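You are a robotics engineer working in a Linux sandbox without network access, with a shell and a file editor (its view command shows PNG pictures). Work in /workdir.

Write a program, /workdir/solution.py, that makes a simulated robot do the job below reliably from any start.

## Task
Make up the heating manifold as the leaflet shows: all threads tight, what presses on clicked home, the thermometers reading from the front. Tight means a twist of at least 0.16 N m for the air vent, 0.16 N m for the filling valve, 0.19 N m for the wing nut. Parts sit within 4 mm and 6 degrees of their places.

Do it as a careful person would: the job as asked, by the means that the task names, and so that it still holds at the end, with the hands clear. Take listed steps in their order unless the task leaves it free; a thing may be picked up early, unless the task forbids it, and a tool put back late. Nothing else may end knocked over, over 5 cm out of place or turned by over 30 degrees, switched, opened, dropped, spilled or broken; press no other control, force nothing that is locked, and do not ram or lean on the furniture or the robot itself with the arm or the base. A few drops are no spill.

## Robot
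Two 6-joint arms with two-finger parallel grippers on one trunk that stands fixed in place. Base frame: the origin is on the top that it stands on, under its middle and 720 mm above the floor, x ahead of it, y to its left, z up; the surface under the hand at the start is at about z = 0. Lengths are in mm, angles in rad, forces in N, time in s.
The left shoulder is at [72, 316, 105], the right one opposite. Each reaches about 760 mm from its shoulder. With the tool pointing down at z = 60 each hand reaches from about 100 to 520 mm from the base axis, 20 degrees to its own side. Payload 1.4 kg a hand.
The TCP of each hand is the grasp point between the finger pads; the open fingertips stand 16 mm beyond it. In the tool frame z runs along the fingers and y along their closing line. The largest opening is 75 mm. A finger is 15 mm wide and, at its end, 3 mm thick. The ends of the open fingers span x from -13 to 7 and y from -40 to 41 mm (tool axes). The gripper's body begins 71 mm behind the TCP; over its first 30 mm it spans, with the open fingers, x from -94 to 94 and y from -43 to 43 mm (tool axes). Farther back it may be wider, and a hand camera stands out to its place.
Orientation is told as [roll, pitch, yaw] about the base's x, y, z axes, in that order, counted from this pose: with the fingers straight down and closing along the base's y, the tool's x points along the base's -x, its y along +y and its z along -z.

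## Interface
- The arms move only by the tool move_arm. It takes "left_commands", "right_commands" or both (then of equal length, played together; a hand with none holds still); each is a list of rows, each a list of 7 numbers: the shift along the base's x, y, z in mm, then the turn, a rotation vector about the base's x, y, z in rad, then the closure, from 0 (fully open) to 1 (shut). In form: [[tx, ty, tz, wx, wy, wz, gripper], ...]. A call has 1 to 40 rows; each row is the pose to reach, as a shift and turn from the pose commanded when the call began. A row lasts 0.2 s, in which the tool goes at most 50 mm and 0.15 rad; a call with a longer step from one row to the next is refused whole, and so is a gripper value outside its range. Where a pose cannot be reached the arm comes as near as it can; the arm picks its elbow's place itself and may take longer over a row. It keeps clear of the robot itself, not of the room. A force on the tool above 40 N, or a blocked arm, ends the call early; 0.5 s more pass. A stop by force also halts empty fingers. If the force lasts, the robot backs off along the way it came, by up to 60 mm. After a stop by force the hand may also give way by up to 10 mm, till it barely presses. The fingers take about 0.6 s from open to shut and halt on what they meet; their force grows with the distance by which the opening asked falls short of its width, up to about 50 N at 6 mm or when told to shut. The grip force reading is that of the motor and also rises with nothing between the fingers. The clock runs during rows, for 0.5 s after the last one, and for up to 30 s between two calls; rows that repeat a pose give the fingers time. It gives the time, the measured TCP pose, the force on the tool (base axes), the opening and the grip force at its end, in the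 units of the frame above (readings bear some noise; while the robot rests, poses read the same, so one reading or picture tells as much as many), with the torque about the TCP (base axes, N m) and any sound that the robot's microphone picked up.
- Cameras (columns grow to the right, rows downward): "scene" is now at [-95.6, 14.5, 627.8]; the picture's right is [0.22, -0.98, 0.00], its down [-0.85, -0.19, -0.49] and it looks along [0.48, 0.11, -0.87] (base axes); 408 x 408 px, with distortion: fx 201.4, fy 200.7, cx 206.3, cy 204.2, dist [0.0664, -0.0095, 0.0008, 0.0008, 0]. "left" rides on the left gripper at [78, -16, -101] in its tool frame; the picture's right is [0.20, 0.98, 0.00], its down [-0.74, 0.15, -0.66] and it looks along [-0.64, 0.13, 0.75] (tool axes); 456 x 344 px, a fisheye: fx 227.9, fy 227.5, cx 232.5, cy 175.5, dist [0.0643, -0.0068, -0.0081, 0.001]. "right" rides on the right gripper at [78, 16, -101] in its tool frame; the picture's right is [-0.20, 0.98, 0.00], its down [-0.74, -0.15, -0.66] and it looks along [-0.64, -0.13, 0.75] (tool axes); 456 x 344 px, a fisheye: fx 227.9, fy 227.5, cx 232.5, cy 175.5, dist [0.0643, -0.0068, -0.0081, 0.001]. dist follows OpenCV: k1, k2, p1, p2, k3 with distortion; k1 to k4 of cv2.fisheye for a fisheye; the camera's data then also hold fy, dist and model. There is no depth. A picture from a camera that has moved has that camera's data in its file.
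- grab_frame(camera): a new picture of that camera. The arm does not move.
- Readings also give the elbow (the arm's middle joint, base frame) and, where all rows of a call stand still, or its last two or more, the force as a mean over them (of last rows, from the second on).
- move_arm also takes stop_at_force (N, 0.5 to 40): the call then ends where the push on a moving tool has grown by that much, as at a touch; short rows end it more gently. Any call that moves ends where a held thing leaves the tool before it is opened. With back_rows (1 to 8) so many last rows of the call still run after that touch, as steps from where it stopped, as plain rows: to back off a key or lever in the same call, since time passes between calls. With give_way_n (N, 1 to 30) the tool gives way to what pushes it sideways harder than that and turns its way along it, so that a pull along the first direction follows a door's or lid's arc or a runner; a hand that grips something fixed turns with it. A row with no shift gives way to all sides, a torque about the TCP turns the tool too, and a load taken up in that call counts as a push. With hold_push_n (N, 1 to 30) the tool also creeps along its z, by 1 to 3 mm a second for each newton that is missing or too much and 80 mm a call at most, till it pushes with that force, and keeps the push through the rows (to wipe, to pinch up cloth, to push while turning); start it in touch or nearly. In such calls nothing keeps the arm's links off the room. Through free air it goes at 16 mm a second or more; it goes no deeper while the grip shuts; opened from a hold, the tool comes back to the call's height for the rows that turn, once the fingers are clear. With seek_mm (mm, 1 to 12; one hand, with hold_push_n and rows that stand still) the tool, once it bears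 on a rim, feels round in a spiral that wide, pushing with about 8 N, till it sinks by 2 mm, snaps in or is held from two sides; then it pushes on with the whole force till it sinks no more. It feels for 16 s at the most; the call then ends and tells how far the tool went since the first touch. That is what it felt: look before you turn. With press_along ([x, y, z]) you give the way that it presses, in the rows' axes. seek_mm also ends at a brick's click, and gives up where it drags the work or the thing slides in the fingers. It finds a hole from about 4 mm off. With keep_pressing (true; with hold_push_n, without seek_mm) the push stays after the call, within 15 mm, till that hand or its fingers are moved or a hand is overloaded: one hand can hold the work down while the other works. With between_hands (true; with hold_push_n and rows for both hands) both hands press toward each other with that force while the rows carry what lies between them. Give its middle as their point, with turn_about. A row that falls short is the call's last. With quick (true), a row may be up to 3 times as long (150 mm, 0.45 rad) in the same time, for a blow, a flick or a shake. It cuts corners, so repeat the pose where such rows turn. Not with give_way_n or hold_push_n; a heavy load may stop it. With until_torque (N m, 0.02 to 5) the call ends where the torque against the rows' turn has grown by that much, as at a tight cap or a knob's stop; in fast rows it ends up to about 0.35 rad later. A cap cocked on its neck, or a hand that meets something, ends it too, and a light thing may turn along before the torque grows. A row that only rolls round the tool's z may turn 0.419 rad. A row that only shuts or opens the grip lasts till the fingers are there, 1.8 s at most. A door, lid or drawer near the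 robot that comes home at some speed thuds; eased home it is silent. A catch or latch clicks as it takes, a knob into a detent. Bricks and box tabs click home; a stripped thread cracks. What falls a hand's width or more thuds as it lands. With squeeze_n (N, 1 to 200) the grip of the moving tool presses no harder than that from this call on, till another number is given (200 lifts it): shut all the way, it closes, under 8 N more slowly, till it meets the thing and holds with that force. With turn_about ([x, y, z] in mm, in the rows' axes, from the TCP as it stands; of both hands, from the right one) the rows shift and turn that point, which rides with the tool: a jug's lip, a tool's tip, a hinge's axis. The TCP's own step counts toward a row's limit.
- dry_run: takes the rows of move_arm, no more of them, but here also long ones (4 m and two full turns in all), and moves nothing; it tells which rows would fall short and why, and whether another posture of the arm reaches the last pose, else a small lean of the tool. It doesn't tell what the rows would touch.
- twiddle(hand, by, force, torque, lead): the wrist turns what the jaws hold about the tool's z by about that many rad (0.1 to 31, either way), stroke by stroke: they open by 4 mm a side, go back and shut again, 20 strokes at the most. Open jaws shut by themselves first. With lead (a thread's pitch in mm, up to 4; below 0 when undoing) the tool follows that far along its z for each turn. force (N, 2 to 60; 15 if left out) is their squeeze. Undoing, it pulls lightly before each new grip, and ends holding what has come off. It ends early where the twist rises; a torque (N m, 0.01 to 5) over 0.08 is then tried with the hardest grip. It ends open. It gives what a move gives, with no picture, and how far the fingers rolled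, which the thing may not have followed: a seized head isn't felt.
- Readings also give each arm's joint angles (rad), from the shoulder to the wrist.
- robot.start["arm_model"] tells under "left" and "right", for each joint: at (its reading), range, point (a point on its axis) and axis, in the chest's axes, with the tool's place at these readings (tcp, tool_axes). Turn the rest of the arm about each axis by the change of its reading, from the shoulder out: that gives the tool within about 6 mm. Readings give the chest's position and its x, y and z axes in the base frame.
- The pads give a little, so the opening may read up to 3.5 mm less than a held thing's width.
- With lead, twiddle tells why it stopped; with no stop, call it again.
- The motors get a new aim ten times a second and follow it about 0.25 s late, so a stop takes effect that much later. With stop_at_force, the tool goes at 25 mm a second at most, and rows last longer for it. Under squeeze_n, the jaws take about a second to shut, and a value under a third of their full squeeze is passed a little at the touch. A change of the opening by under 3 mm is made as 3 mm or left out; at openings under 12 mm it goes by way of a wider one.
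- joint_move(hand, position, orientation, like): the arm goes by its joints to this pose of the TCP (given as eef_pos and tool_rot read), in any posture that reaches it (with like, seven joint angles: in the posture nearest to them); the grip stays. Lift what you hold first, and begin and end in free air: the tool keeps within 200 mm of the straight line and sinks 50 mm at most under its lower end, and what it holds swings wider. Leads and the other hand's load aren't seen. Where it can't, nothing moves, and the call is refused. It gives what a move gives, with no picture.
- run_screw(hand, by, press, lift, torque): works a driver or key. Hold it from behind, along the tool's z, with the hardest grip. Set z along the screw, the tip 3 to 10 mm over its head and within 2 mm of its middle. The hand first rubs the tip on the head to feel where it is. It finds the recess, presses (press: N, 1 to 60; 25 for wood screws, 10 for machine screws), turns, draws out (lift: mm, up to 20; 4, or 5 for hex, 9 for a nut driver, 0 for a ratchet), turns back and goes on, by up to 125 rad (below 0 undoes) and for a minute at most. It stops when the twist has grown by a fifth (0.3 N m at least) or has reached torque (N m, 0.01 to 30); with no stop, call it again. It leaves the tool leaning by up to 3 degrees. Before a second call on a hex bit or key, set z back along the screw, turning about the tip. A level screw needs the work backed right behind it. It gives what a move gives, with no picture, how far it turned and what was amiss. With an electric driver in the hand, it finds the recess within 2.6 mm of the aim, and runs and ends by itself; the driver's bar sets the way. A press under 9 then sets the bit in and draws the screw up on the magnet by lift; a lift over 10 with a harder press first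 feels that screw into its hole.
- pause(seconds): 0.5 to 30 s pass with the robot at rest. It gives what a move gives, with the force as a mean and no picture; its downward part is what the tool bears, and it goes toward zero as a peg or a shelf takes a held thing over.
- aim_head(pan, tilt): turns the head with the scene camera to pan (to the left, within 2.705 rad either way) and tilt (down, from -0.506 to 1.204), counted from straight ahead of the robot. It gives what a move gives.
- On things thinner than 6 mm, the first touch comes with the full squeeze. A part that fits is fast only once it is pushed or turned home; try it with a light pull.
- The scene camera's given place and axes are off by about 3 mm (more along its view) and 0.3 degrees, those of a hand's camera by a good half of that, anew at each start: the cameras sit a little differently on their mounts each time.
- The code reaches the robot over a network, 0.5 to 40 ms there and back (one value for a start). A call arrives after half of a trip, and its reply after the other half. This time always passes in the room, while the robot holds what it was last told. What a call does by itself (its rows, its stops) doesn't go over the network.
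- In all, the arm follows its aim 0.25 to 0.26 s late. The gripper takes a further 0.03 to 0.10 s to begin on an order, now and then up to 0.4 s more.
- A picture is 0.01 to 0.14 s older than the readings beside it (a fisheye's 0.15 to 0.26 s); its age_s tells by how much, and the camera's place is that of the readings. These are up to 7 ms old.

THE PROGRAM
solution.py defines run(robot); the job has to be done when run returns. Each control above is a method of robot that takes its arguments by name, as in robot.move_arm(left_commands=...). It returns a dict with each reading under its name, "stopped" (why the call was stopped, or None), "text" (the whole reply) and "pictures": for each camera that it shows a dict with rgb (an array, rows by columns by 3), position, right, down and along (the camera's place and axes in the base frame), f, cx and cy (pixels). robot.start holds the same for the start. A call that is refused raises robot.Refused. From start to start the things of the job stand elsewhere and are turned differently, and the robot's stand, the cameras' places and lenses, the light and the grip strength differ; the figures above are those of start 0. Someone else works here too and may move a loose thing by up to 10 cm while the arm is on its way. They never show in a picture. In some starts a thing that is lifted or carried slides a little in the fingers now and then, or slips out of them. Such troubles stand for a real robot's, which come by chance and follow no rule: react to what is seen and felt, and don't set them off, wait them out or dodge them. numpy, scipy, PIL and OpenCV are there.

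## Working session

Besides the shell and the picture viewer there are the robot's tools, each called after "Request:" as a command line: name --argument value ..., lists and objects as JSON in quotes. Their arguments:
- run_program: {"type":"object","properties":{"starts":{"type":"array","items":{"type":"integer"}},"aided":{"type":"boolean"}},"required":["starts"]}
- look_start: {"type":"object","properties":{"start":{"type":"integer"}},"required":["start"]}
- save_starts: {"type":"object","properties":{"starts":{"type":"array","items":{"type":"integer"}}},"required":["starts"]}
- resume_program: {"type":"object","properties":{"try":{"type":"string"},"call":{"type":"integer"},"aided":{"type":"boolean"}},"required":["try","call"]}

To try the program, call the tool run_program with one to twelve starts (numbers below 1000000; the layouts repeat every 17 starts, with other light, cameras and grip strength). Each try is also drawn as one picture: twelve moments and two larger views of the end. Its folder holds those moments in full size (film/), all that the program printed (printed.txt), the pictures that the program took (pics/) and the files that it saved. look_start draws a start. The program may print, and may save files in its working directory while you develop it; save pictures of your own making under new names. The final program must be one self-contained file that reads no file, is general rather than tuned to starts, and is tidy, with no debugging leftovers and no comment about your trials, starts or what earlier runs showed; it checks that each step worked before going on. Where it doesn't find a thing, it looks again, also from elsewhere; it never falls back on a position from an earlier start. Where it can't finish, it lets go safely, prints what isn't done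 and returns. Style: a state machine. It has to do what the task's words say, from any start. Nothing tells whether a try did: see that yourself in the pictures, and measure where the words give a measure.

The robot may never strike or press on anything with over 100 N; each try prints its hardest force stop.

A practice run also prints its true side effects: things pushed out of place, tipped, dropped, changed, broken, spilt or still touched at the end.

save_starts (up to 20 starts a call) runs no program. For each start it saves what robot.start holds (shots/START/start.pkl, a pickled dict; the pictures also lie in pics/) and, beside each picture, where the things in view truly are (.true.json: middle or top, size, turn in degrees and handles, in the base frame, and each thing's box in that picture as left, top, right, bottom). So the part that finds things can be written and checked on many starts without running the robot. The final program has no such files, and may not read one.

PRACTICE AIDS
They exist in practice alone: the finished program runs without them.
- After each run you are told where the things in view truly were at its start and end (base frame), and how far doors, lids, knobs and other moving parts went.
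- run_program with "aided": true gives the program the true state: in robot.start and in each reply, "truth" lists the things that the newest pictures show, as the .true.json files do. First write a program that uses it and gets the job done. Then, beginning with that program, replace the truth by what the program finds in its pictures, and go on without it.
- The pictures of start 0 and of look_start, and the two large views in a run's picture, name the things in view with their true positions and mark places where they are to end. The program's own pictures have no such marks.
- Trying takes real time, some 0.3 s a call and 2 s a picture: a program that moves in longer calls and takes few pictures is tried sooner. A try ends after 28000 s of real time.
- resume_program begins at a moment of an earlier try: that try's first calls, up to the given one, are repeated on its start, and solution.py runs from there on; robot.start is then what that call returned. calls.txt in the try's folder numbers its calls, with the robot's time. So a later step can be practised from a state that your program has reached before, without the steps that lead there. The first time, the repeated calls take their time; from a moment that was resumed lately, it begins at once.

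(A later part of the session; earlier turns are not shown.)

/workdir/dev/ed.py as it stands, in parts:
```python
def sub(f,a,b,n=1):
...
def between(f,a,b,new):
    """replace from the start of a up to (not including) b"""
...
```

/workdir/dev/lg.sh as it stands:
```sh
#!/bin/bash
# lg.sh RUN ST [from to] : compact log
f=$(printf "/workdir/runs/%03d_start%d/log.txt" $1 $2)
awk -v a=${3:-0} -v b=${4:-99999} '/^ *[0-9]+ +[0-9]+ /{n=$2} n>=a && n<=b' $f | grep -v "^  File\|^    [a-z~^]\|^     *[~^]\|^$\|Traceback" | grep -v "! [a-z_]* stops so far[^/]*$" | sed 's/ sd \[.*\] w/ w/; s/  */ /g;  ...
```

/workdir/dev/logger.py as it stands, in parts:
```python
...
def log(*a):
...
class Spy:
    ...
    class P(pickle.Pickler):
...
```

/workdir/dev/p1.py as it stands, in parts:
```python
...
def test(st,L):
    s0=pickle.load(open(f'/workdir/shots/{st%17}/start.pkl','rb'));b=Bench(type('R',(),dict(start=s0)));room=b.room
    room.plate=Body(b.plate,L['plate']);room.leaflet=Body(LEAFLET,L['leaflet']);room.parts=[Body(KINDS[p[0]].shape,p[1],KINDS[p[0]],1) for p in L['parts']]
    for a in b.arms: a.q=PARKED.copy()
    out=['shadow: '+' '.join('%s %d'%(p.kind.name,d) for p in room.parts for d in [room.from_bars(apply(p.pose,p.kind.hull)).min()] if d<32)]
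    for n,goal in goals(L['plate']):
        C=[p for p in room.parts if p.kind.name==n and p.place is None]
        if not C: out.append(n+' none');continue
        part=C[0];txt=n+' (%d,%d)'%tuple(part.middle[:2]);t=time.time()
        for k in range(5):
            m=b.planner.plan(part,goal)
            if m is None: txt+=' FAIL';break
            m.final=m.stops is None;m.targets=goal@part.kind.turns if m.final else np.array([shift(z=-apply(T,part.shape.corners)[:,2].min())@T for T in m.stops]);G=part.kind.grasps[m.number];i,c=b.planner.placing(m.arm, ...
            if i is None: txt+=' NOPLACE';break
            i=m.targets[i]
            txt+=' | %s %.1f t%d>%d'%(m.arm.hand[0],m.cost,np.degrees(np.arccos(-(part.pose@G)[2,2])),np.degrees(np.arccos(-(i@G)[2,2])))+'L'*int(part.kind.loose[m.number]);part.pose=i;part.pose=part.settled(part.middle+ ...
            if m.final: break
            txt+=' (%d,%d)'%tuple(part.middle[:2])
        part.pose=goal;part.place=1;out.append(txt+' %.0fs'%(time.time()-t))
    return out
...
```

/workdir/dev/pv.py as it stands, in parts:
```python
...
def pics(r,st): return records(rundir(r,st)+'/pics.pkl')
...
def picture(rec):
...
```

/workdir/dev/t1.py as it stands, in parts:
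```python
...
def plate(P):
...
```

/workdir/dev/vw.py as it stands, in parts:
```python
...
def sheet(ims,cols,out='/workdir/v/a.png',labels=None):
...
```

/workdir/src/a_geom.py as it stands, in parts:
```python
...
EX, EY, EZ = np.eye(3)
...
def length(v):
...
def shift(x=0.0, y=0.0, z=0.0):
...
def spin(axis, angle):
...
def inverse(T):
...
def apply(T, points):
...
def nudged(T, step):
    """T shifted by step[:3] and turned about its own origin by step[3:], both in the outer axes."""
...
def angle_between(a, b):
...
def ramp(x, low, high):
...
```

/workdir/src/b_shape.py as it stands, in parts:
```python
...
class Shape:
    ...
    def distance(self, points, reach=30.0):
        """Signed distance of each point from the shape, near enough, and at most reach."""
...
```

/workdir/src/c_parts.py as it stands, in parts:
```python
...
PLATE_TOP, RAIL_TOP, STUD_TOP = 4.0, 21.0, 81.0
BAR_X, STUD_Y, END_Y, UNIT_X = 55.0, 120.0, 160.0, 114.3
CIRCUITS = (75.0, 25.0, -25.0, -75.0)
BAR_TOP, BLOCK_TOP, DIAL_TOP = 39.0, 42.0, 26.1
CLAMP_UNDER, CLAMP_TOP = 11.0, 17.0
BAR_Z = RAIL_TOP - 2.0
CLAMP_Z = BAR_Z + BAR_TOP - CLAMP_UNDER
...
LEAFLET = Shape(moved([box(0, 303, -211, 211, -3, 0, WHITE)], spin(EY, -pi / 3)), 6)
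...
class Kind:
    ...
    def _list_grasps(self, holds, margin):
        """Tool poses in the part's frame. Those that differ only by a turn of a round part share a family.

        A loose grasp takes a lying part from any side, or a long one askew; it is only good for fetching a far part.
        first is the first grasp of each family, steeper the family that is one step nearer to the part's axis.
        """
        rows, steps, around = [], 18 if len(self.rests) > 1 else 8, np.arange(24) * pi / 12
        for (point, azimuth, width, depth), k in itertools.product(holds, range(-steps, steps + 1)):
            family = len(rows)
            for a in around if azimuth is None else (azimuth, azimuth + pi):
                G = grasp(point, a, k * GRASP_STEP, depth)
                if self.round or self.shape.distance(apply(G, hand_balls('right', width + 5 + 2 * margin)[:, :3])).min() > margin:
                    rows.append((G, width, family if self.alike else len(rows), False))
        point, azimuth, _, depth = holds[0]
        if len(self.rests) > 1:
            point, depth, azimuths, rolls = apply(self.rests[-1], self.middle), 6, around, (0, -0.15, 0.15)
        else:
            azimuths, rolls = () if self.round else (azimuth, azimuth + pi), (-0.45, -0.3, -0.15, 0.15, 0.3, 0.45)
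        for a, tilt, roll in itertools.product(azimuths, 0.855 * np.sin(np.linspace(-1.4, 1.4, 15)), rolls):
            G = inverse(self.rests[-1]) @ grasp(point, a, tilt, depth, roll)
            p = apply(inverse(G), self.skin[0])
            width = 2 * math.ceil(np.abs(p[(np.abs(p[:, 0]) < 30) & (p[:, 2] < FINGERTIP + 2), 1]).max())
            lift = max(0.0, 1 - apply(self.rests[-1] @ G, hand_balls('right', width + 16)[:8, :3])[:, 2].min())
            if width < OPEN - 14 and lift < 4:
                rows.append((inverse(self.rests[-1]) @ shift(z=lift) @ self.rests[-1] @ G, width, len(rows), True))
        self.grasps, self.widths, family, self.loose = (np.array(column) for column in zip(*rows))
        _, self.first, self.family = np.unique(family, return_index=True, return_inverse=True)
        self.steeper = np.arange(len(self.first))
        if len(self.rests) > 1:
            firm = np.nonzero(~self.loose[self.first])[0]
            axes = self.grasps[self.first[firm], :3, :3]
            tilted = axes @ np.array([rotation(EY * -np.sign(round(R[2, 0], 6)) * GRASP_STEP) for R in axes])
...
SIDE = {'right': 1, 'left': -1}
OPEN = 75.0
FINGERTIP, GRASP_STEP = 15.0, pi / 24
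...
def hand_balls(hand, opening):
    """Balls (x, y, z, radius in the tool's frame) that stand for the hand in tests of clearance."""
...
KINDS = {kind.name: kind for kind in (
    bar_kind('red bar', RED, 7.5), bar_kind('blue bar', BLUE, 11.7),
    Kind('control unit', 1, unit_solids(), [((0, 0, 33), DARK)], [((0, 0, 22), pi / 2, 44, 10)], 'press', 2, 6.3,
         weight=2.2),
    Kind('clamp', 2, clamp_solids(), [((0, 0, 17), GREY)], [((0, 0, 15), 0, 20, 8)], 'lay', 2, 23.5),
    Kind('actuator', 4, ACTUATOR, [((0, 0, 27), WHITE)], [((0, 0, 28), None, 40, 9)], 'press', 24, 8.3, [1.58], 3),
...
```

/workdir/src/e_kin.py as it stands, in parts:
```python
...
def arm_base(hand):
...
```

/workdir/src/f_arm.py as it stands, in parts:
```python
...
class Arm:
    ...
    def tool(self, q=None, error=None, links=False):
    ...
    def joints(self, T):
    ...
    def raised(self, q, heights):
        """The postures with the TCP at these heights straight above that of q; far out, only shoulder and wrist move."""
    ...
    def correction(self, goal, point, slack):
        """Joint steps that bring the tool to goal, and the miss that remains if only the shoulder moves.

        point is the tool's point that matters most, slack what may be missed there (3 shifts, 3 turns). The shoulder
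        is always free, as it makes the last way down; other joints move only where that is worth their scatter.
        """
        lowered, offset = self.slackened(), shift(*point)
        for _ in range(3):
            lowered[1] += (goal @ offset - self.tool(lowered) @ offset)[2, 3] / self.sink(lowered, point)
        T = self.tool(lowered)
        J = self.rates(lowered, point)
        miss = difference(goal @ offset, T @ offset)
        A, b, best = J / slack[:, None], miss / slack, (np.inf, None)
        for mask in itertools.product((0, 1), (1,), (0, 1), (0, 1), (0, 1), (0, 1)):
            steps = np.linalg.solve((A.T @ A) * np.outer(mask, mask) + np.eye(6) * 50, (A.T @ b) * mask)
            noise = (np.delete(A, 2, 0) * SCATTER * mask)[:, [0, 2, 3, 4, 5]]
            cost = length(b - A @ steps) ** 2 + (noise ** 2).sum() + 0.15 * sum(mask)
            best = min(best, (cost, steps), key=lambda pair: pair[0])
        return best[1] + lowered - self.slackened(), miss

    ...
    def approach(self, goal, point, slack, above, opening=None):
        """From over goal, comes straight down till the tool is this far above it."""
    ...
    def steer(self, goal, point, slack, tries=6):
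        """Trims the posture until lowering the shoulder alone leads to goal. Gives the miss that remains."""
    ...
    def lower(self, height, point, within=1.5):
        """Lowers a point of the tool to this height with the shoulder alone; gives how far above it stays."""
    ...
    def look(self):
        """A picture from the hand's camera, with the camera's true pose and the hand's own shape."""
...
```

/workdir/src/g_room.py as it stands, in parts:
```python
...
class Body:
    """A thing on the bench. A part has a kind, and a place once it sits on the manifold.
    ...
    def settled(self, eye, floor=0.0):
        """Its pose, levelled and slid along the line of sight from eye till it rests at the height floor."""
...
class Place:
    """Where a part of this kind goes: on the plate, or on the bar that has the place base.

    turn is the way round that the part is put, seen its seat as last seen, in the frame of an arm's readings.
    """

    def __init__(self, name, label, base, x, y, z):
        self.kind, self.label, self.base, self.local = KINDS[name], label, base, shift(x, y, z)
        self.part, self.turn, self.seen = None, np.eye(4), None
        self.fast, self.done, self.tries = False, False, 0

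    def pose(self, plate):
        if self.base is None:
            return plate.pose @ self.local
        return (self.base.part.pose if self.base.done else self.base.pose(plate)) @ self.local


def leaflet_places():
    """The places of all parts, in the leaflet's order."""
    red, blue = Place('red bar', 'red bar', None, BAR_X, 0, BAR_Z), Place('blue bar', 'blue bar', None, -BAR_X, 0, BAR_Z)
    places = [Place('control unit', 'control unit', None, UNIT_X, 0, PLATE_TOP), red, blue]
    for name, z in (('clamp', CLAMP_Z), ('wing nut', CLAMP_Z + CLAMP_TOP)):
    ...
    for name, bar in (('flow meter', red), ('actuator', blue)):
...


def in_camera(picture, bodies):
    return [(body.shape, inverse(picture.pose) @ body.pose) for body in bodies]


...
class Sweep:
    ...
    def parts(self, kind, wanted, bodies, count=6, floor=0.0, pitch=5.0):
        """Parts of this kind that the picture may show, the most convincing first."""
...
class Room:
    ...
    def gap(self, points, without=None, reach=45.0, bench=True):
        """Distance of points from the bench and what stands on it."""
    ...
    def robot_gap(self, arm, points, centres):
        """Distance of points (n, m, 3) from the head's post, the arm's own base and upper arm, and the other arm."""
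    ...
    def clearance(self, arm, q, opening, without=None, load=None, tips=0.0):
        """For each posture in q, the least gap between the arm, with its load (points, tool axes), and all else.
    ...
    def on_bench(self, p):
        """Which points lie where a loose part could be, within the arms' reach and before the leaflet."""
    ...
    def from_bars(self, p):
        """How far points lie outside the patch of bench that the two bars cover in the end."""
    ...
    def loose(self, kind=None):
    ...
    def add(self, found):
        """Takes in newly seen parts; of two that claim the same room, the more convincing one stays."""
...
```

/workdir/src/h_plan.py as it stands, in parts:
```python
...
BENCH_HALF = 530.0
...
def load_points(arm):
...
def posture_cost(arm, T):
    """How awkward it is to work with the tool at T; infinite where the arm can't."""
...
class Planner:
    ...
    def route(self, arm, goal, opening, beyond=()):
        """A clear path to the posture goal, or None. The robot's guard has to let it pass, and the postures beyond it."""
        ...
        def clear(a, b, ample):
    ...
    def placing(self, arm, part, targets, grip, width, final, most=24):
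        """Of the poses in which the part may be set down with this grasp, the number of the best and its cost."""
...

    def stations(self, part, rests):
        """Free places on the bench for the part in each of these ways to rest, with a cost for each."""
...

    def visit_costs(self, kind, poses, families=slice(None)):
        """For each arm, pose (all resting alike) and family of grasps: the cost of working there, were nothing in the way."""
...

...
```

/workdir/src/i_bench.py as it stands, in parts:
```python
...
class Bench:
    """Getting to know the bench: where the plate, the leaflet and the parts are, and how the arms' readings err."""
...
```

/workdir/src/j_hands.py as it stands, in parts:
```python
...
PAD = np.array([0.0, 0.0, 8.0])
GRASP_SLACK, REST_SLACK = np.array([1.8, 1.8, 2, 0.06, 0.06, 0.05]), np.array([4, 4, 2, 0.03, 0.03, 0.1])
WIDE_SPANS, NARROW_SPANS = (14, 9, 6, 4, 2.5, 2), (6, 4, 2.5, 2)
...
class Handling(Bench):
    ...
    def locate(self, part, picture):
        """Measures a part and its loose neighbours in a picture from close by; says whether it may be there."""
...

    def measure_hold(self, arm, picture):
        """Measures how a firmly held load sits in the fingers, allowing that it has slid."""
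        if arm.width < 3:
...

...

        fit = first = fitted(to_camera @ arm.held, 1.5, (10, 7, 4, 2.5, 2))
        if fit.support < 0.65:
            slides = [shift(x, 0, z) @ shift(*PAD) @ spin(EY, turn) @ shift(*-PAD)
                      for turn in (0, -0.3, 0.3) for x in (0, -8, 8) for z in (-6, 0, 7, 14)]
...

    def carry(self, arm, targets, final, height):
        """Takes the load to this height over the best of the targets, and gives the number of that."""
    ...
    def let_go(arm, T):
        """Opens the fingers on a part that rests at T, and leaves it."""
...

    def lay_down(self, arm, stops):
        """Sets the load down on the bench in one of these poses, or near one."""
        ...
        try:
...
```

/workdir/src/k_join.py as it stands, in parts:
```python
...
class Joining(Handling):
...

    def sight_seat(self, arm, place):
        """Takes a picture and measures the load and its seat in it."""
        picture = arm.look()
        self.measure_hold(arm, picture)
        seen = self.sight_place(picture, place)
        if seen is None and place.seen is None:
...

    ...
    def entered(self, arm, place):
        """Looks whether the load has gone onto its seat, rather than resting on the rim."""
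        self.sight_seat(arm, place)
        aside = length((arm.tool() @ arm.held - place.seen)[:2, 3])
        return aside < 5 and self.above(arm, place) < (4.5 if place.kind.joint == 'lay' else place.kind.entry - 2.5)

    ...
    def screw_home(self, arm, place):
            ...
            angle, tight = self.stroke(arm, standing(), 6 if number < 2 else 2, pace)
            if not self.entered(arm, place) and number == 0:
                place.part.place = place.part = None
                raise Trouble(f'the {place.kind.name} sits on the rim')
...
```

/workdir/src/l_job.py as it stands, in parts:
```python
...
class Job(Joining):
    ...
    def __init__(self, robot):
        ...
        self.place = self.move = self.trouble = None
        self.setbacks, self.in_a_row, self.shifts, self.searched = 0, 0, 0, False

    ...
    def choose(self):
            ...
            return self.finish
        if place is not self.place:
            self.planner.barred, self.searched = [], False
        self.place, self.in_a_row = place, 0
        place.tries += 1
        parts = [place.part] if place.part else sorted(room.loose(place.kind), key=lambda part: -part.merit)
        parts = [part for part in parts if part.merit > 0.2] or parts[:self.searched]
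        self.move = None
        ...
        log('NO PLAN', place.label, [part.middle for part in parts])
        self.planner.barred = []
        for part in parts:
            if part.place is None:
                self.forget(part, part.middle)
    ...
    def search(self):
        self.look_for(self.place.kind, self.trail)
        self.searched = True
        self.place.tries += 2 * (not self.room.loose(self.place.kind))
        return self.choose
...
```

View /workdir/v/a.png

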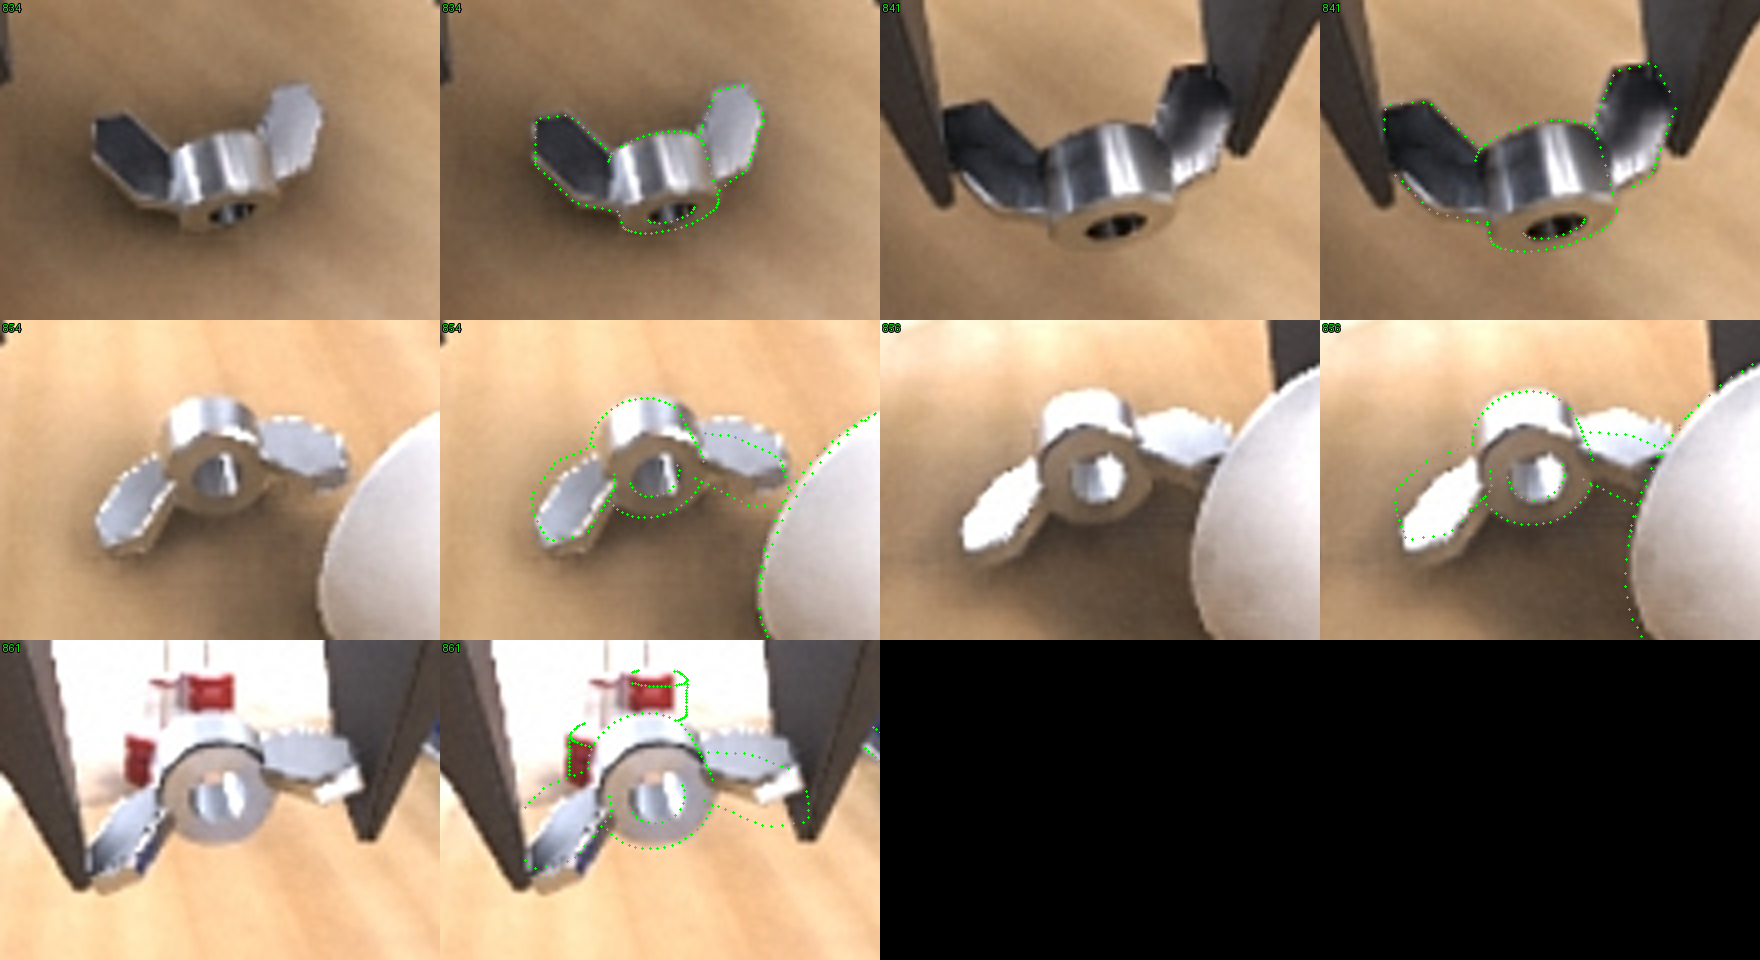

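```bash
cd /workdir && cat > dev/t66.py <<'E'
from pv import *
r,st=17,0
rec=pics(r,st)[-1];print(rec['n'],rec['load']);L=rec['state']
s0=pickle.load(open(f'/workdir/shots/{st%17}/start.pkl','rb'));b=Bench(type('R',(),dict(start=s0)));room=b.room
room.plate=Body(b.plate,L['plate']);room.leaflet=Body(LEAFLET,L['leaflet']);room.parts=[Body(KINDS[p[0]].shape,p[1],KINDS[p[0]],1) for p in L['parts']]
for a,e in zip(b.arms,L['arms']): a.q=e[3];a.error=e[0];a.would_pass=lambda p:True
arm=next(a for a in b.arms if a.hand=='right');part=next(p for p,l in zip(room.parts,L['parts']) if l[4]);arm.load=part;arm.held=rec['held'];arm.width=41
print(arm.q,arm.tool(),part.middle)
print('clear now',room.clearance(arm,arm.q[None],41,load=load_points(arm)),room.clearance(arm,arm.q[None],41))
T,c=arm.tool(arm.q[None],links=True);balls=hand_balls('right',41);P=apply(T,balls[:,:3]);g=room.robot_gap(arm,P,c)-balls[:,3];print('own',g.min(),balls[g.argmin()]);g=room.gap(P[0])-balls[:,3];print('room',g.min(),balls[g.argmin()])
T=part.settled(part.middle+EZ);stops=b.planner.stations(part,[shift(*-T[:2,3])@T])[0][0];print(len(stops))
k,c=b.planner.placing(arm,part,stops,inverse(arm.held),41,False,60);print(k,c)
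q=arm.raised(arm.joints(stops[k]@inverse(arm.held)),[30])[0];print(q,b.planner.route(arm,q,41))
E
cd dev && timeout 300 python3 t66.py; sed -n 1,75p ../src/i_bench.py
```

```text
861 wing nut
[ 0.834 -0.59   2.517  0.691  1.277 -0.732] [[   0.114   -0.989    0.098  189.405]
 [  -0.85    -0.046    0.524 -126.563]
 [  -0.514   -0.143   -0.846   66.165]
 [   0.       0.       0.       1.   ]] [ 189.111 -121.228   11.314]
clear now [19.] [19.]
own 26.996665862829786 [  86.   17. -110.   19.]
room 13.0 [ -44.    0. -115.   32.]
512
418 0.15957919982963964
[1.106 0.268 1.801 0.987 1.957 1.601] [array([ 0.83 , -0.596,  2.348,  0.869,  1.275, -0.736]), array([1.106, 0.268, 1.801, 0.987, 1.957, 1.601])]


# ------------------------------------------------------------------------------------ looking about

BARS, CONVINCING = ('red bar', 'blue bar'), 0.45


class Bench:
    """Getting to know the bench: where the plate, the leaflet and the parts are, and how the arms' readings err."""

    def __init__(self, robot):
        self.robot = robot
        self.arms = [Arm(robot, hand) for hand in SIDE]
        self.room = Room(self.arms)
        self.planner, self.calibration = Planner(self.room), Calibration(self.arms)
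        self.plate = Shape(plate_solids(), 4)
        self.sample, self.calibrated, self.trail = {}, False, np.zeros(3)

    def travel(self, arm, goal, opening=None, beyond=()):
        """Takes the arm to a posture by a clear path."""
        for other in self.arms:
            if other is not arm and np.abs(other.q - PARKED).max() > 0.2:
                self.park(other)
        self.come_free(arm)
        width = max(arm.opening if opening is None else opening, arm.width * bool(arm.load))
        path = self.planner.route(arm, goal, width, beyond)
        if path is None:
            raise NoWay(f'the {arm.hand} arm has no clear way')
        arm.follow(path, opening)
        arm.anchor()

    def come_free(self, arm):
        """Lifts the hand out from between things."""
        if arm.adrift:
            arm.anchor()
        for _ in range(2):
            if self.room.clearance(arm, arm.q[None], arm.width, load=load_points(arm))[0] < 2 and arm.tool()[2, 3] < 200:
                arm.rise(22)

    def hover(self, arm, T, height, opening=None):
        """Takes the tool to this height over T; a place that can't be come at is barred from further plans."""
        q = arm.joints(T)
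        try:
            self.travel(arm, arm.raised(q, [height])[0], opening, [q])
        except Trouble:
            self.planner.barred.append((arm, q))
            raise

    def park(self, arm):
        self.come_free(arm)
        path = self.planner.route(arm, PARKED, arm.width)
        arm.follow(path or self.way_up(arm) + [PARKED], rest=0)

    @staticmethod
    def way_up(arm):
        """A way straight up and back from wherever the arm is, to above everything."""
        path = list(column(arm, arm.tool(), [40, 90]))
        return path + [np.r_[path[-1][0], PARKED[1:5], path[-1][5]]]

    def clear_the_view(self):
        for arm in self.arms:
            arm.anchor()
            arm.follow(self.way_up(arm) + [PARKED], OPEN, rest=0)

    def head_sweep(self, pan, bodies):
        self.robot.aim_head(pan=pan, tilt=1.0)
        self.robot.pause(seconds=0.5)
        return Sweep(Picture(self.robot.grab_frame(camera='scene')['pictures']['scene']), bodies)

    def find_fixture(self, sweep, shape, key, colour, spread, spans, support=0.7):
        camera, yaws = inverse(sweep.picture.pose), np.arange(-0.4, 0.41, 0.05)
        guesses = sweep.guesses(shape.skin(600), np.eye(4), key, colour, yaws, self.room.on_bench, 8, 4, 30)
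        fits = [fit_edges(sweep.picture, shape, camera @ T, information(spread, camera[:3, :3]), spans=spans) for T in guesses]
        fit = max(fits, key=lambda fit: fit.support * fit.count, default=None)
        if fit is None or fit.support < support:
```

```bash
cd /workdir && tail -8 runs/017_start0/calls.txt | cut -c1-200; cat > dev/t66b.py <<'E'
exec(open('t66.py').read().split("print(arm.q")[0])
arm.held=nudged(arm.held,np.array([0,-.4,-.7,.215,-.014,-.094]))
T=part.settled(part.middle+EZ);stops=b.planner.stations(part,[shift(*-T[:2,3])@T])[0][0];print(len(stops))
stops=np.array([shift(z=-apply(T,part.shape.corners)[:,2].min())@T for T in stops])
k,c=b.planner.placing(arm,part,stops,inverse(arm.held),41,False,60);print(k,c)
tools=stops@inverse(arm.held);cost=posture_cost(arm,tools);k=np.argmin(cost);q=arm.raised(arm.joints(tools[k]),(0,15,30,45))
print(cost[k],room.clearance(arm,q,53,part,tips=6.),tools[k]);print(np.sort(apply(tools[k],hand_balls('right',53)[:,:3])[:,2])[:4])
E
cd dev && timeout 300 python3 t66b.py
```

```text
856 1343.2 s grab_frame
857 1345.6 s move_arm
858 1347.6 s move_arm
859 1348.9 s move_arm
860 1351.2 s move_arm
861 1351.2 s grab_frame
862 1353.4 s dry_run
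863 1354.1 s move_arm
861 wing nut
512
None inf
0.19911505036209776 [ 0.226 15.605 19.    19.   ] [[ -0.051  -0.972  -0.23  132.026]
 [ -0.929  -0.038   0.369 -67.344]
 [ -0.368   0.232  -0.9    16.385]
 [  0.      0.      0.      1.   ]]
[-5.729 -5.102 -1.817 -1.315]
```

```bash
cd /workdir && cp -r src bak/src_2035 && cat dev/ed.py && cat > /tmp/e1.py <<'E'
from ed import *
# loose grasps: widths from a dense skin, and fingers clear of what stands out
sub('c',"""        rows, steps, around = [], 18 if len(self.rests) > 1 else 8, np.arange(24) * pi / 12
""","""        def clear(G, width):
            return self.shape.distance(apply(G, hand_balls('right', width + 5 + 2 * margin)[:, :3])).min() > margin

        lies = len(self.rests) > 1
        rows, steps, around, skin = [], 18 if lies else 8, np.arange(24) * pi / 12, self.shape.skin(2000)[0]
""")
sub('c',"""                if self.round or self.shape.distance(apply(G, hand_balls('right', width + 5 + 2 * margin)[:, :3])).min() > margin:
""","""                if self.round or clear(G, width):
""")
sub('c',"""        if len(self.rests) > 1:
            point, depth, azimuths""","""        if lies:
            point, depth, azimuths""")
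sub('c',"""            p = apply(inverse(G), self.skin[0])
            width = 2 * math.ceil(np.abs(p[(np.abs(p[:, 0]) < 30) & (p[:, 2] < FINGERTIP + 2), 1]).max())
""","""            p = apply(inverse(G), skin)
            width = 2 * math.ceil(np.abs(p[(np.abs(p[:, 0]) < (30 if lies else 7)) & (p[:, 2] < FINGERTIP + 2), 1]).max() - 0.3)
""")
sub('c',"            if width < OPEN - 14 and lift < 4:","            if width < OPEN - 14 and lift < 4 and (lies or clear(G, width)):")
sub('c',"""        if len(self.rests) > 1:
            firm =""","""        if lies:
            firm =""")
E
PYTHONPATH=dev python3 /tmp/e1.py && cd dev && timeout 200 python3 -c "
import time;t=time.time()
from pv import *
print(time.time()-t)
for n,k in KINDS.items(): print(n,len(k.grasps),k.loose.sum(),np.unique(k.widths[k.loose],return_counts=True))
"; cat tk.py | head -20
```

```text
def sub(f,a,b,n=1):
    f=f if '/' in f else next(p for p in __import__('glob').glob('/workdir/src/*.py') if p.split('/')[-1].startswith(f))
    s=open(f).read(); assert s.count(a)>=1,(f,a); assert n!=1 or s.count(a)==1,('twice',f,a); open(f,'w').write(s.replace(a,b))
def between(f,a,b,new):
    """replace from the start of a up to (not including) b"""
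    f=f if '/' in f else next(p for p in __import__('glob').glob('/workdir/src/*.py') if p.split('/')[-1].startswith(f))
    s=open(f).read(); i=s.index(a); j=s.index(b,i+1) if b else len(s); open(f,'w').write(s[:i]+new+s[j:])
1.1139938831329346
red bar 63 53 (array([38, 40, 42, 44, 46, 50]), array([ 7, 12,  3, 14, 10,  7]))
blue bar 65 55 (array([38, 40, 42, 44, 46, 48, 50]), array([ 2, 16,  6, 14,  9,  2,  6]))
control unit 176 142 (array([48, 50, 52, 54, 58, 60]), array([51,  9, 11, 41,  8, 22]))
clamp 174 140 (array([20, 22, 24, 26, 28]), array([12, 81, 31, 13,  3]))
actuator 1968 1080 (array([40, 42, 44, 46, 48, 50, 52, 54, 56, 58, 60]), array([ 36,  36,  42,  28,  88,  72,  68, 138, 148, 182, 242]))
red thermometer 408 0 (array([], dtype=int64), array([], dtype=int64))
blue thermometer 408 0 (array([], dtype=int64), array([], dtype=int64))
air vent 1802 914 (array([34, 36, 38, 40, 42, 44, 46, 48, 50, 52, 54, 56, 58, 60]), array([ 44,  52,  24,  60,  54,  46,  40,  76,  36,  32,  28,  84,  82, 256]))
filling valve 1968 1080 (array([30, 32, 34, 36, 38, 40, 42, 44, 46, 48, 50, 52]), array([ 34,  38,  30,  20,  32,  68,  76,  28, 134, 182, 192, 246]))
flow meter 1582 694 (array([28, 30, 32, 34, 36, 38, 40, 42, 44, 46, 48, 50, 52, 54, 56, 58, 60]), array([ 34,  32,  14,  22,  22,  24,  20,  66,  26,  22,  26,  28,  66,  30,  48,  78, 136]))
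wing nut 1220 1072 (array([22, 26, 28, 30, 32, 34, 36, 38, 40, 42, 44, 46]), array([ 30,  68,  22,  30,  72,  40,  24,  36,  84,  50, 226, 390]))
import sys,glob,pickle,time,json,os
sys.path.insert(0,'/workdir/dev')
from vw import sheet,up
import numpy as np
np.set_printoptions(precision=3,suppress=True,linewidth=220)
def log(*a): pass
for _f in sorted(glob.glob('/workdir/src/*.py')): exec(compile(open(_f).read(),_f,'exec'))
def overlay(pic,items,s=3,crop=None,flip=True,others=(),ground=WOOD,allv=False):
    im=up(pic.rgb.astype(np.uint8),s).copy();UV=[]
    for sh,T in items:
        oth=[x for x in items if x[0] is not sh or x[1] is not T]+list(others)
        if allv:
            point,along,fa,fb,solid=sh.edges();sg=point-inverse(T)[:3,3];idx=np.nonzero((fa*sg).sum(1)*(fb*sg).sum(1)<0)[0]
            p=apply(T,point[idx]);d,_=first_hit([(sh,T)]+oth,unit(p));idx=idx[d>np.linalg.norm(p,axis=1)-1.5]
        else: idx=outline(pic,sh,T,oth,ground)[0]
        uv=pic.pixels(apply(T,sh.edges()[0][idx]));UV.append(uv)
        for u,v in (uv+0.5)*s-0.5: cv2.circle(im,(int(round(u)),int(round(v))),1 if s>2 else 0,(0,255,0),-1)
    if crop is not None:
        if np.isscalar(crop):
            c=pic.pixels(apply(items[0][1],items[0][0].corners.mean(0)));crop=(c[0]-crop,c[1]-crop,c[0]+crop,c[1]+crop)
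```

```bash
cd /workdir && cat > /tmp/e2.py <<'E'
from ed import *
between('h','    def stations(self, part, rests):','    def visit_costs(','''    def margins(self, part, poses):
        """How much room there is to spare around the part in each of these poses on the bench."""
        room = self.room
        hull = apply(poses, part.kind.hull[:16 + int(part.kind.size.max() / 7)])
        gaps = [room.gap(hull.reshape(-1, 3), part, 50.0, bench=False).reshape(hull.shape[:2]), room.from_bars(hull) - 30,
                BENCH_HALF - np.abs(hull[..., 1] - room.plate.pose[1, 3]), hull[..., 0] - 20]
        gaps += [np.linalg.norm(hull[..., :2] - foot[:2], axis=2) - 105 for foot in (*map(arm_base, SIDE), 0 * EX)]
        return np.min(gaps, (0, 2), initial=50)

    def stations(self, part, rests):
        """Free places on the bench for the part in each of these ways to rest, with a cost for each."""
        kind, room, bulky = part.kind, self.room, part.kind.size.max() > 300
        spots = np.array([(x, y, 0.0) for x in range(130, 531, 25) for y in range(-550, 551, 25)])
        reach = np.min([np.linalg.norm(spots[:, :2] - arm_base(hand)[:2], axis=1) for hand in SIDE], 0)
        gap = np.minimum(room.gap(spots + 20 * EZ, part, 110.0, bench=False), room.from_bars(spots) - 25)
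        gap -= kind.size[:2].min() / 2
        keep = (reach > (150 if bulky else 190)) & (reach < 440) & (gap > (7 if bulky else 22)) & room.on_bench(spots)
        spots, poses, costs = spots[keep][np.argsort(-gap[keep])], [], []
        for rest in rests:
            chosen = []
            for yaw in [0] if kind.alike and rest is kind.rests[0] else np.arange(0, 2 * pi, pi / (12 if bulky else 6)):
                T = np.array([shift(*spot) @ spin(EZ, yaw) @ rest for spot in spots]).reshape(-1, 4, 4)
                gap, first = self.margins(part, T), len(chosen)
                for k in np.argsort(-gap, kind='stable'):
                    if gap[k] > 7 and all(length((T[k] - other)[:2, 3]) > 45 for other, _ in chosen[first:]):
                        chosen.append((T[k], 1.5 * ramp(-gap[k], -50, -14) ** 2 + 3 * ramp(-gap[k], -14, -7)))
            poses.append(np.array([T for T, _ in chosen]).reshape(-1, 4, 4))
            costs += [cost + length((T - part.pose)[:2, 3]) / 600 + 3.0 * (not kind.round and rest is not kind.rests[0])
                      for T, cost in chosen]
        return poses, np.array(costs)

''')
between('j','    def lay_down(self, arm, stops):',None,'''    @staticmethod
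    def landed(arm, poses):
        """These poses of the load, lowered till it, or else a finger, meets the bench."""
        fingers = apply(inverse(arm.held), hand_balls(arm.hand, round(arm.width + 12))[:16, :3])
        lowest = np.minimum(apply(poses, arm.load.shape.corners)[..., 2].min(1), apply(poses, fingers)[..., 2].min(1) + 1)
        return np.array([shift(z=-z) @ T for z, T in zip(lowest, poses)])

    def lay_down(self, arm, stops):
        """Sets the load down on the bench in one of these poses, or near one."""
        part, random = arm.load, self.planner.random
        slack = np.array([4, 4, 2, 0.03, 0.03, min(0.1, 8 / part.kind.size.max())])
        stops = self.landed(arm, stops)
        try:
            k = self.carry(arm, stops, False, 30)
        except NoWay:
            steps = random.uniform(-1, 1, (60, 6)) * (12, 12, 0, 0, 0, 0.15)
            stops = np.array([nudged(stops[random.integers(len(stops))], step) for step in steps])
            stops = stops[self.planner.margins(part, stops) > 4]
            k = self.carry(arm, stops, False, 30)
        self.measure_hold(arm, arm.look())
        stop, point = self.landed(arm, stops[k:k + 1])[0], apply(arm.held, part.kind.middle)
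        goal = stop @ inverse(arm.held)
        arm.approach(goal, point, slack, 8)
        miss = arm.steer(goal, point, slack)
        above = arm.lower(apply(goal, point)[2] - 2, point)
        log('  set down', part.kind.name, 'miss', miss, 'above', above, 'F', arm.push, 'lean', angle_between(stop[:3, 2], EZ))
        part.pose, part.failures = arm.tool() @ arm.held, []
        self.let_go(arm, part.settled(part.middle + EZ))
        self.locate(part, arm.look())
''')
sub('j',"GRASP_SLACK, REST_SLACK = np.array([1.8, 1.8, 2, 0.06, 0.06, 0.05]), np.array([4, 4, 2, 0.03, 0.03, 0.1])","GRASP_SLACK = np.array([1.8, 1.8, 2, 0.06, 0.06, 0.05])")
sub('j','''    def measure_hold(self, arm, picture):
        """Measures how a firmly held load sits in the fingers, allowing that it has slid."""''','''    def measure_hold(self, arm, picture, doubting=False):
        """Measures how a firmly held load sits in the fingers; unless it is on its seat, it may have slid far."""''')
sub('j',"        if fit.support < 0.65:\n","        if doubting or fit.support < 0.65 and arm.load.place is None:\n")
sub('k','''    def sight_seat(self, arm, place):''','''    def sight_seat(self, arm, place, doubting=False):''')
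sub('k',"        self.measure_hold(arm, picture)\n","        self.measure_hold(arm, picture, doubting)\n")
sub('k','''            for _ in range(3):
                self.sight_seat(arm, place)''','''            for look in range(3):
                self.sight_seat(arm, place, attempt > 0 and look == 0)''')
sub('k','''            if not self.entered(arm, place) and number == 0:
''','''            self.sight_seat(arm, place)
            if number == 0 and self.above(arm, place) > place.kind.entry - 2.5:
''')
# places of one leaflet step may swap
sub('g','''    """Where a part of this kind goes: on the plate, or on the bar that has the place base.

    turn is the way round that the part is put, seen its seat as last seen, in the frame of an arm's readings.
    """

    def __init__(self, name, label, base, x, y, z):
        self.kind, self.label, self.base, self.local = KINDS[name], label, base, shift(x, y, z)
''','''    """Where a part of this kind goes, in this step of the leaflet: on the plate, or on the bar that has the place base.

    turn is the way round that the part is put, seen its seat as last seen, in the frame of an arm's readings.
    """

    def __init__(self, step, name, base, x, y, z, label=None):
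        self.step, self.kind, self.base, self.local, self.label = step, KINDS[name], base, shift(x, y, z), label or name
''')
between('g',"    red, blue = Place('red bar'",'\n\ndef in_camera','''    red, blue = Place(3, 'red bar', None, BAR_X, 0, BAR_Z), Place(3, 'blue bar', None, -BAR_X, 0, BAR_Z)
    places = [Place(2, 'control unit', None, UNIT_X, 0, PLATE_TOP), red, blue]
    for step, name, z in ((4, 'clamp', CLAMP_Z), (5, 'wing nut', CLAMP_Z + CLAMP_TOP)):
        places += [Place(step, name, None, 0, -side * STUD_Y, z, f'{hand} {name}') for hand, side in SIDE.items()]
    for step, name, bar in ((6, 'flow meter', red), (7, 'actuator', blue)):
        places += [Place(step, name, bar, 0, y, BAR_TOP, f'{name} {k + 1}') for k, y in enumerate(CIRCUITS)]
    ends = ((8, 'red thermometer', red, 1), (8, 'blue thermometer', blue, 1), (9, 'filling valve', blue, -1), (9, 'air vent', red, -1))
    return places + [Place(step, name, bar, 0, side * END_Y, BLOCK_TOP) for step, name, bar, side in ends]
''')
sub('l','''        self.planner.barred = []
        for part in parts:''','''        self.planner.barred = []
        self.places.sort(key=lambda other: (other.step, other is place))
        for part in parts:''')
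sub('l','''        if place is not self.place:
            self.planner.barred, self.searched = [], False
''','''        if place is not self.place:
            self.planner.barred = []
''')
sub('l',"or parts[:self.searched]","or parts[:place.kind in self.searched]")
sub('l',"self.searched = True\n","self.searched.add(self.place.kind)\n")
sub('l',"self.shifts, self.searched = 0, 0, 0, False","self.shifts, self.searched = 0, 0, 0, set()")
E
PYTHONPATH=dev python3 /tmp/e2.py && sed -i 's/np.array(\[shift(z=-apply(T,part.shape.corners)\[:,2\].min())@T for T in m.stops\])/np.array([shift(z=-apply(T,part.shape.corners)[:,2].min())@T for T in m.stops])/' dev/p1.py && cd dev && ls ../runs/*/state.pkl | tail -22 | tr '\n' ' ' && timeout 500 python3 p1.py 17:7 17:2
```

```text
../runs/014_start4/state.pkl ../runs/014_start6/state.pkl ../runs/015_start0/state.pkl ../runs/015_start1/state.pkl ../runs/015_start2/state.pkl ../runs/015_start3/state.pkl ../runs/015_start4/state.pkl ../runs/015_start5/state.pkl ../runs/015_start6/state.pkl ../runs/015_start7/state.pkl ../runs/015_start8/state.pkl ../runs/016_start0/state.pkl ../runs/016_start1/state.pkl ../runs/016_start2/state.pkl ../runs/016_start3/state.pkl ../runs/016_start5/state.pkl ../runs/016_start7/state.pkl ../runs/017_start0/state.pkl ../runs/017_start1/state.pkl ../runs/017_start2/state.pkl ../runs/017_start3/state.pkl ../runs/017_start7/state.pkl 17:7
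shadow: clamp 31 actuator 0 flow meter 24
control unit (584,302) | l 7.1 t37>37 0s
red bar (191,205) | l 6.3 t15>14 (230,250) | l 1.4 t29>29 0s
blue bar (247,-249) | r 0.7 t22>22 0s
clamp (416,-339) | r 0.2 t7>7 0s
clamp (502,-398) | r 0.5 t22>22 0s
wing nut (454,-560) | r 6.4 t37>45 (429,-500) | r 0.1 t0>0 2s
wing nut (604,-280) | r 16.2 t29>30 (430,-500) | r 8.7 t45>37 (430,-499) | r 0.7 t15>14 5s
flow meter (324,190) | l 0.5 t22>22 0s
flow meter (298,283) | l 0.7 t22>22 0s
flow meter (356,440) | l 14.0 t0>0 (255,350) | l 9.9 t37>45 (209,175) | r 0.4 t14>14 1s
flow meter (340,360) | l 4.6 t0>0 (230,150) | r 0.3 t7>7 1s
actuator (343,-252) | r 17.7 t0>0L (255,-325) | r 5.9 t38>52 (255,-325) | r 0.2 t7>7 3s
actuator (148,-494) | r 6.5 t30>52 (130,-499) | r 0.1 t7>7 1s
actuator (358,-340) | r 8.7 t23>52 (304,-350) | r 0.1 t7>7 1s
actuator (335,-536) | r 8.1 t45>37 (305,-499) | r 0.1 t7>7 1s
red thermometer (518,197) | l 0.2 t7>7 0s
blue thermometer (428,240) | l 0.2 t7>7 0s
filling valve (443,327) | l 9.9 t0>0 (380,350) | l 5.9 t37>52 (205,175) | r 0.1 t7>7 2s
air vent (582,419) | l 9.3 t40>52 (205,125) | r 0.3 t0>0 1s
17:2
shadow: actuator 17 actuator 9 red thermometer 0 flow meter 23 flow meter 19
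control unit (524,272) | l 7.2 t7>7 (130,75) | r 1.7 t22>22 0s
red bar (221,168) | r 0.6 t22>22 0s
blue bar (167,-223) | l 7.0 t29>29 (205,225) | l 0.9 t14>14 1s
clamp (499,-426) | r 0.0 t7>7 0s
clamp (233,-532) | r 0.4 t22>22 0s
wing nut (430,-369) | r 11.9 t7>52 (403,-377) | r 0.1 t0>0 24s
wing nut (298,-416) | r 14.3 t2>22 (305,-400) | r 6.7 t37>45 (204,-175) | l 0.2 t0>0 5s
flow meter (403,363) | l 0.5 t22>22 0s
flow meter (325,282) | l 0.8 t22>22 0s
flow meter (357,185) | r 1.5 t29>29 0s
flow meter (420,180) | r 4.5 t37>37 0s
actuator (299,-270) | r 5.9 t38>52 (255,-300) | r 0.2 t7>7 1s
actuator (423,-273) | r 6.0 t38>52 (430,-350) | r 0.1 t7>7 1s
actuator (479,-489) | r 8.1 t45>37 (430,-499) | r 0.1 t7>7 1s
actuator (558,-516) | r 8.2 t45>37 (455,-474) | r 0.1 t7>7 1s
red thermometer (476,151) | l 0.4 t14>14 0s
blue thermometer (404,289) | l 0.2 t7>7 0s
filling valve (433,439) | l 8.0 t45>45 (205,175) | r 0.1 t7>7 1s
air vent (557,366) | l 10.8 t14>14 (480,325) | l 6.5 t38>52 (230,150) | r 0.3 t0>0 2s
```

```bash
cd /workdir && dev/lg.sh 17 0 263 312 | grep "remeasure control\|hold control\|seated" | cut -c1-60;  dev/lg.sh 17 3 150 400 | grep "remeasure control\|hold control\|seated control" | cut -c1-60; ls pics v | head -60
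```

```text
 468 267 remeasure control unit q .958 first .958 hidden Fal
 470 269 remeasure control unit q 0.92 first 0.92 hidden Fal
 476 273 hold control unit sup .964 first .964 n 161 moved [
 482 277 hold control unit sup .981 first .981 n 160 moved [
 484 279 hold control unit sup .955 first .955 n 155 moved [
 498 288 hold control unit sup .987 first .987 n 157 moved [
 519 303 hold control unit sup .889 first .889 n 118 moved [
 527 309 hold control unit sup .917 first .917 n 133 moved [
 531 312 seated control unit sup .945 n 175 off [-1.4 0.4 1.
 374 202 remeasure control unit q .507 first .507 hidden Fal
 420 232 remeasure control unit q .856 first .856 hidden Fal
 423 234 remeasure control unit q .831 first .831 hidden Fal
 430 239 hold control unit sup 0.83 first 0.83 n 135 moved [
 434 243 hold control unit sup .856 first .856 n 108 moved [
 437 245 hold control unit sup .983 first .983 n 142 moved [
 451 254 hold control unit sup .935 first .935 n 129 moved [
 460 261 hold control unit sup 0.95 first 0.95 n 128 moved [
 463 264 seated control unit sup .816 n 133 off [-1.4 0.2 1.
pics:

v:
P.json
R.pkl
T.pkl
a.png
all.png
b.png
b1.png
b2.png
barT.pkl
c.png
cal.pkl
f0
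f4
guard.pkl
marks10_0.pkl
marks10_11.pkl
marks10_4.pkl
marks11_10.pkl
marks11_3.pkl
o1.txt
o2.txt
s0.png
self.pkl
sight10_0.pkl
sight10_11.pkl
sight10_4.pkl
sight11_10.pkl
sight11_3.pkl
```

```bash
cd /workdir/dev && cat > t67.py <<'E'
from pv import *
ims=[];lab=[]
for st,ns in ((0,(267,269,312)),(3,(232,234,264))):
    P=pics(17,st)
    for n in ns:
        p=next(p for p in P if p['n']==n);ims.append(up(picture(p).rgb.astype(np.uint8)[::-1,::-1][40:344,60:400],2));lab.append(f'{st}:{n}')
sheet(ims,3,labels=lab)
E
timeout 100 python3 t67.py
```

```text
(no output)
```

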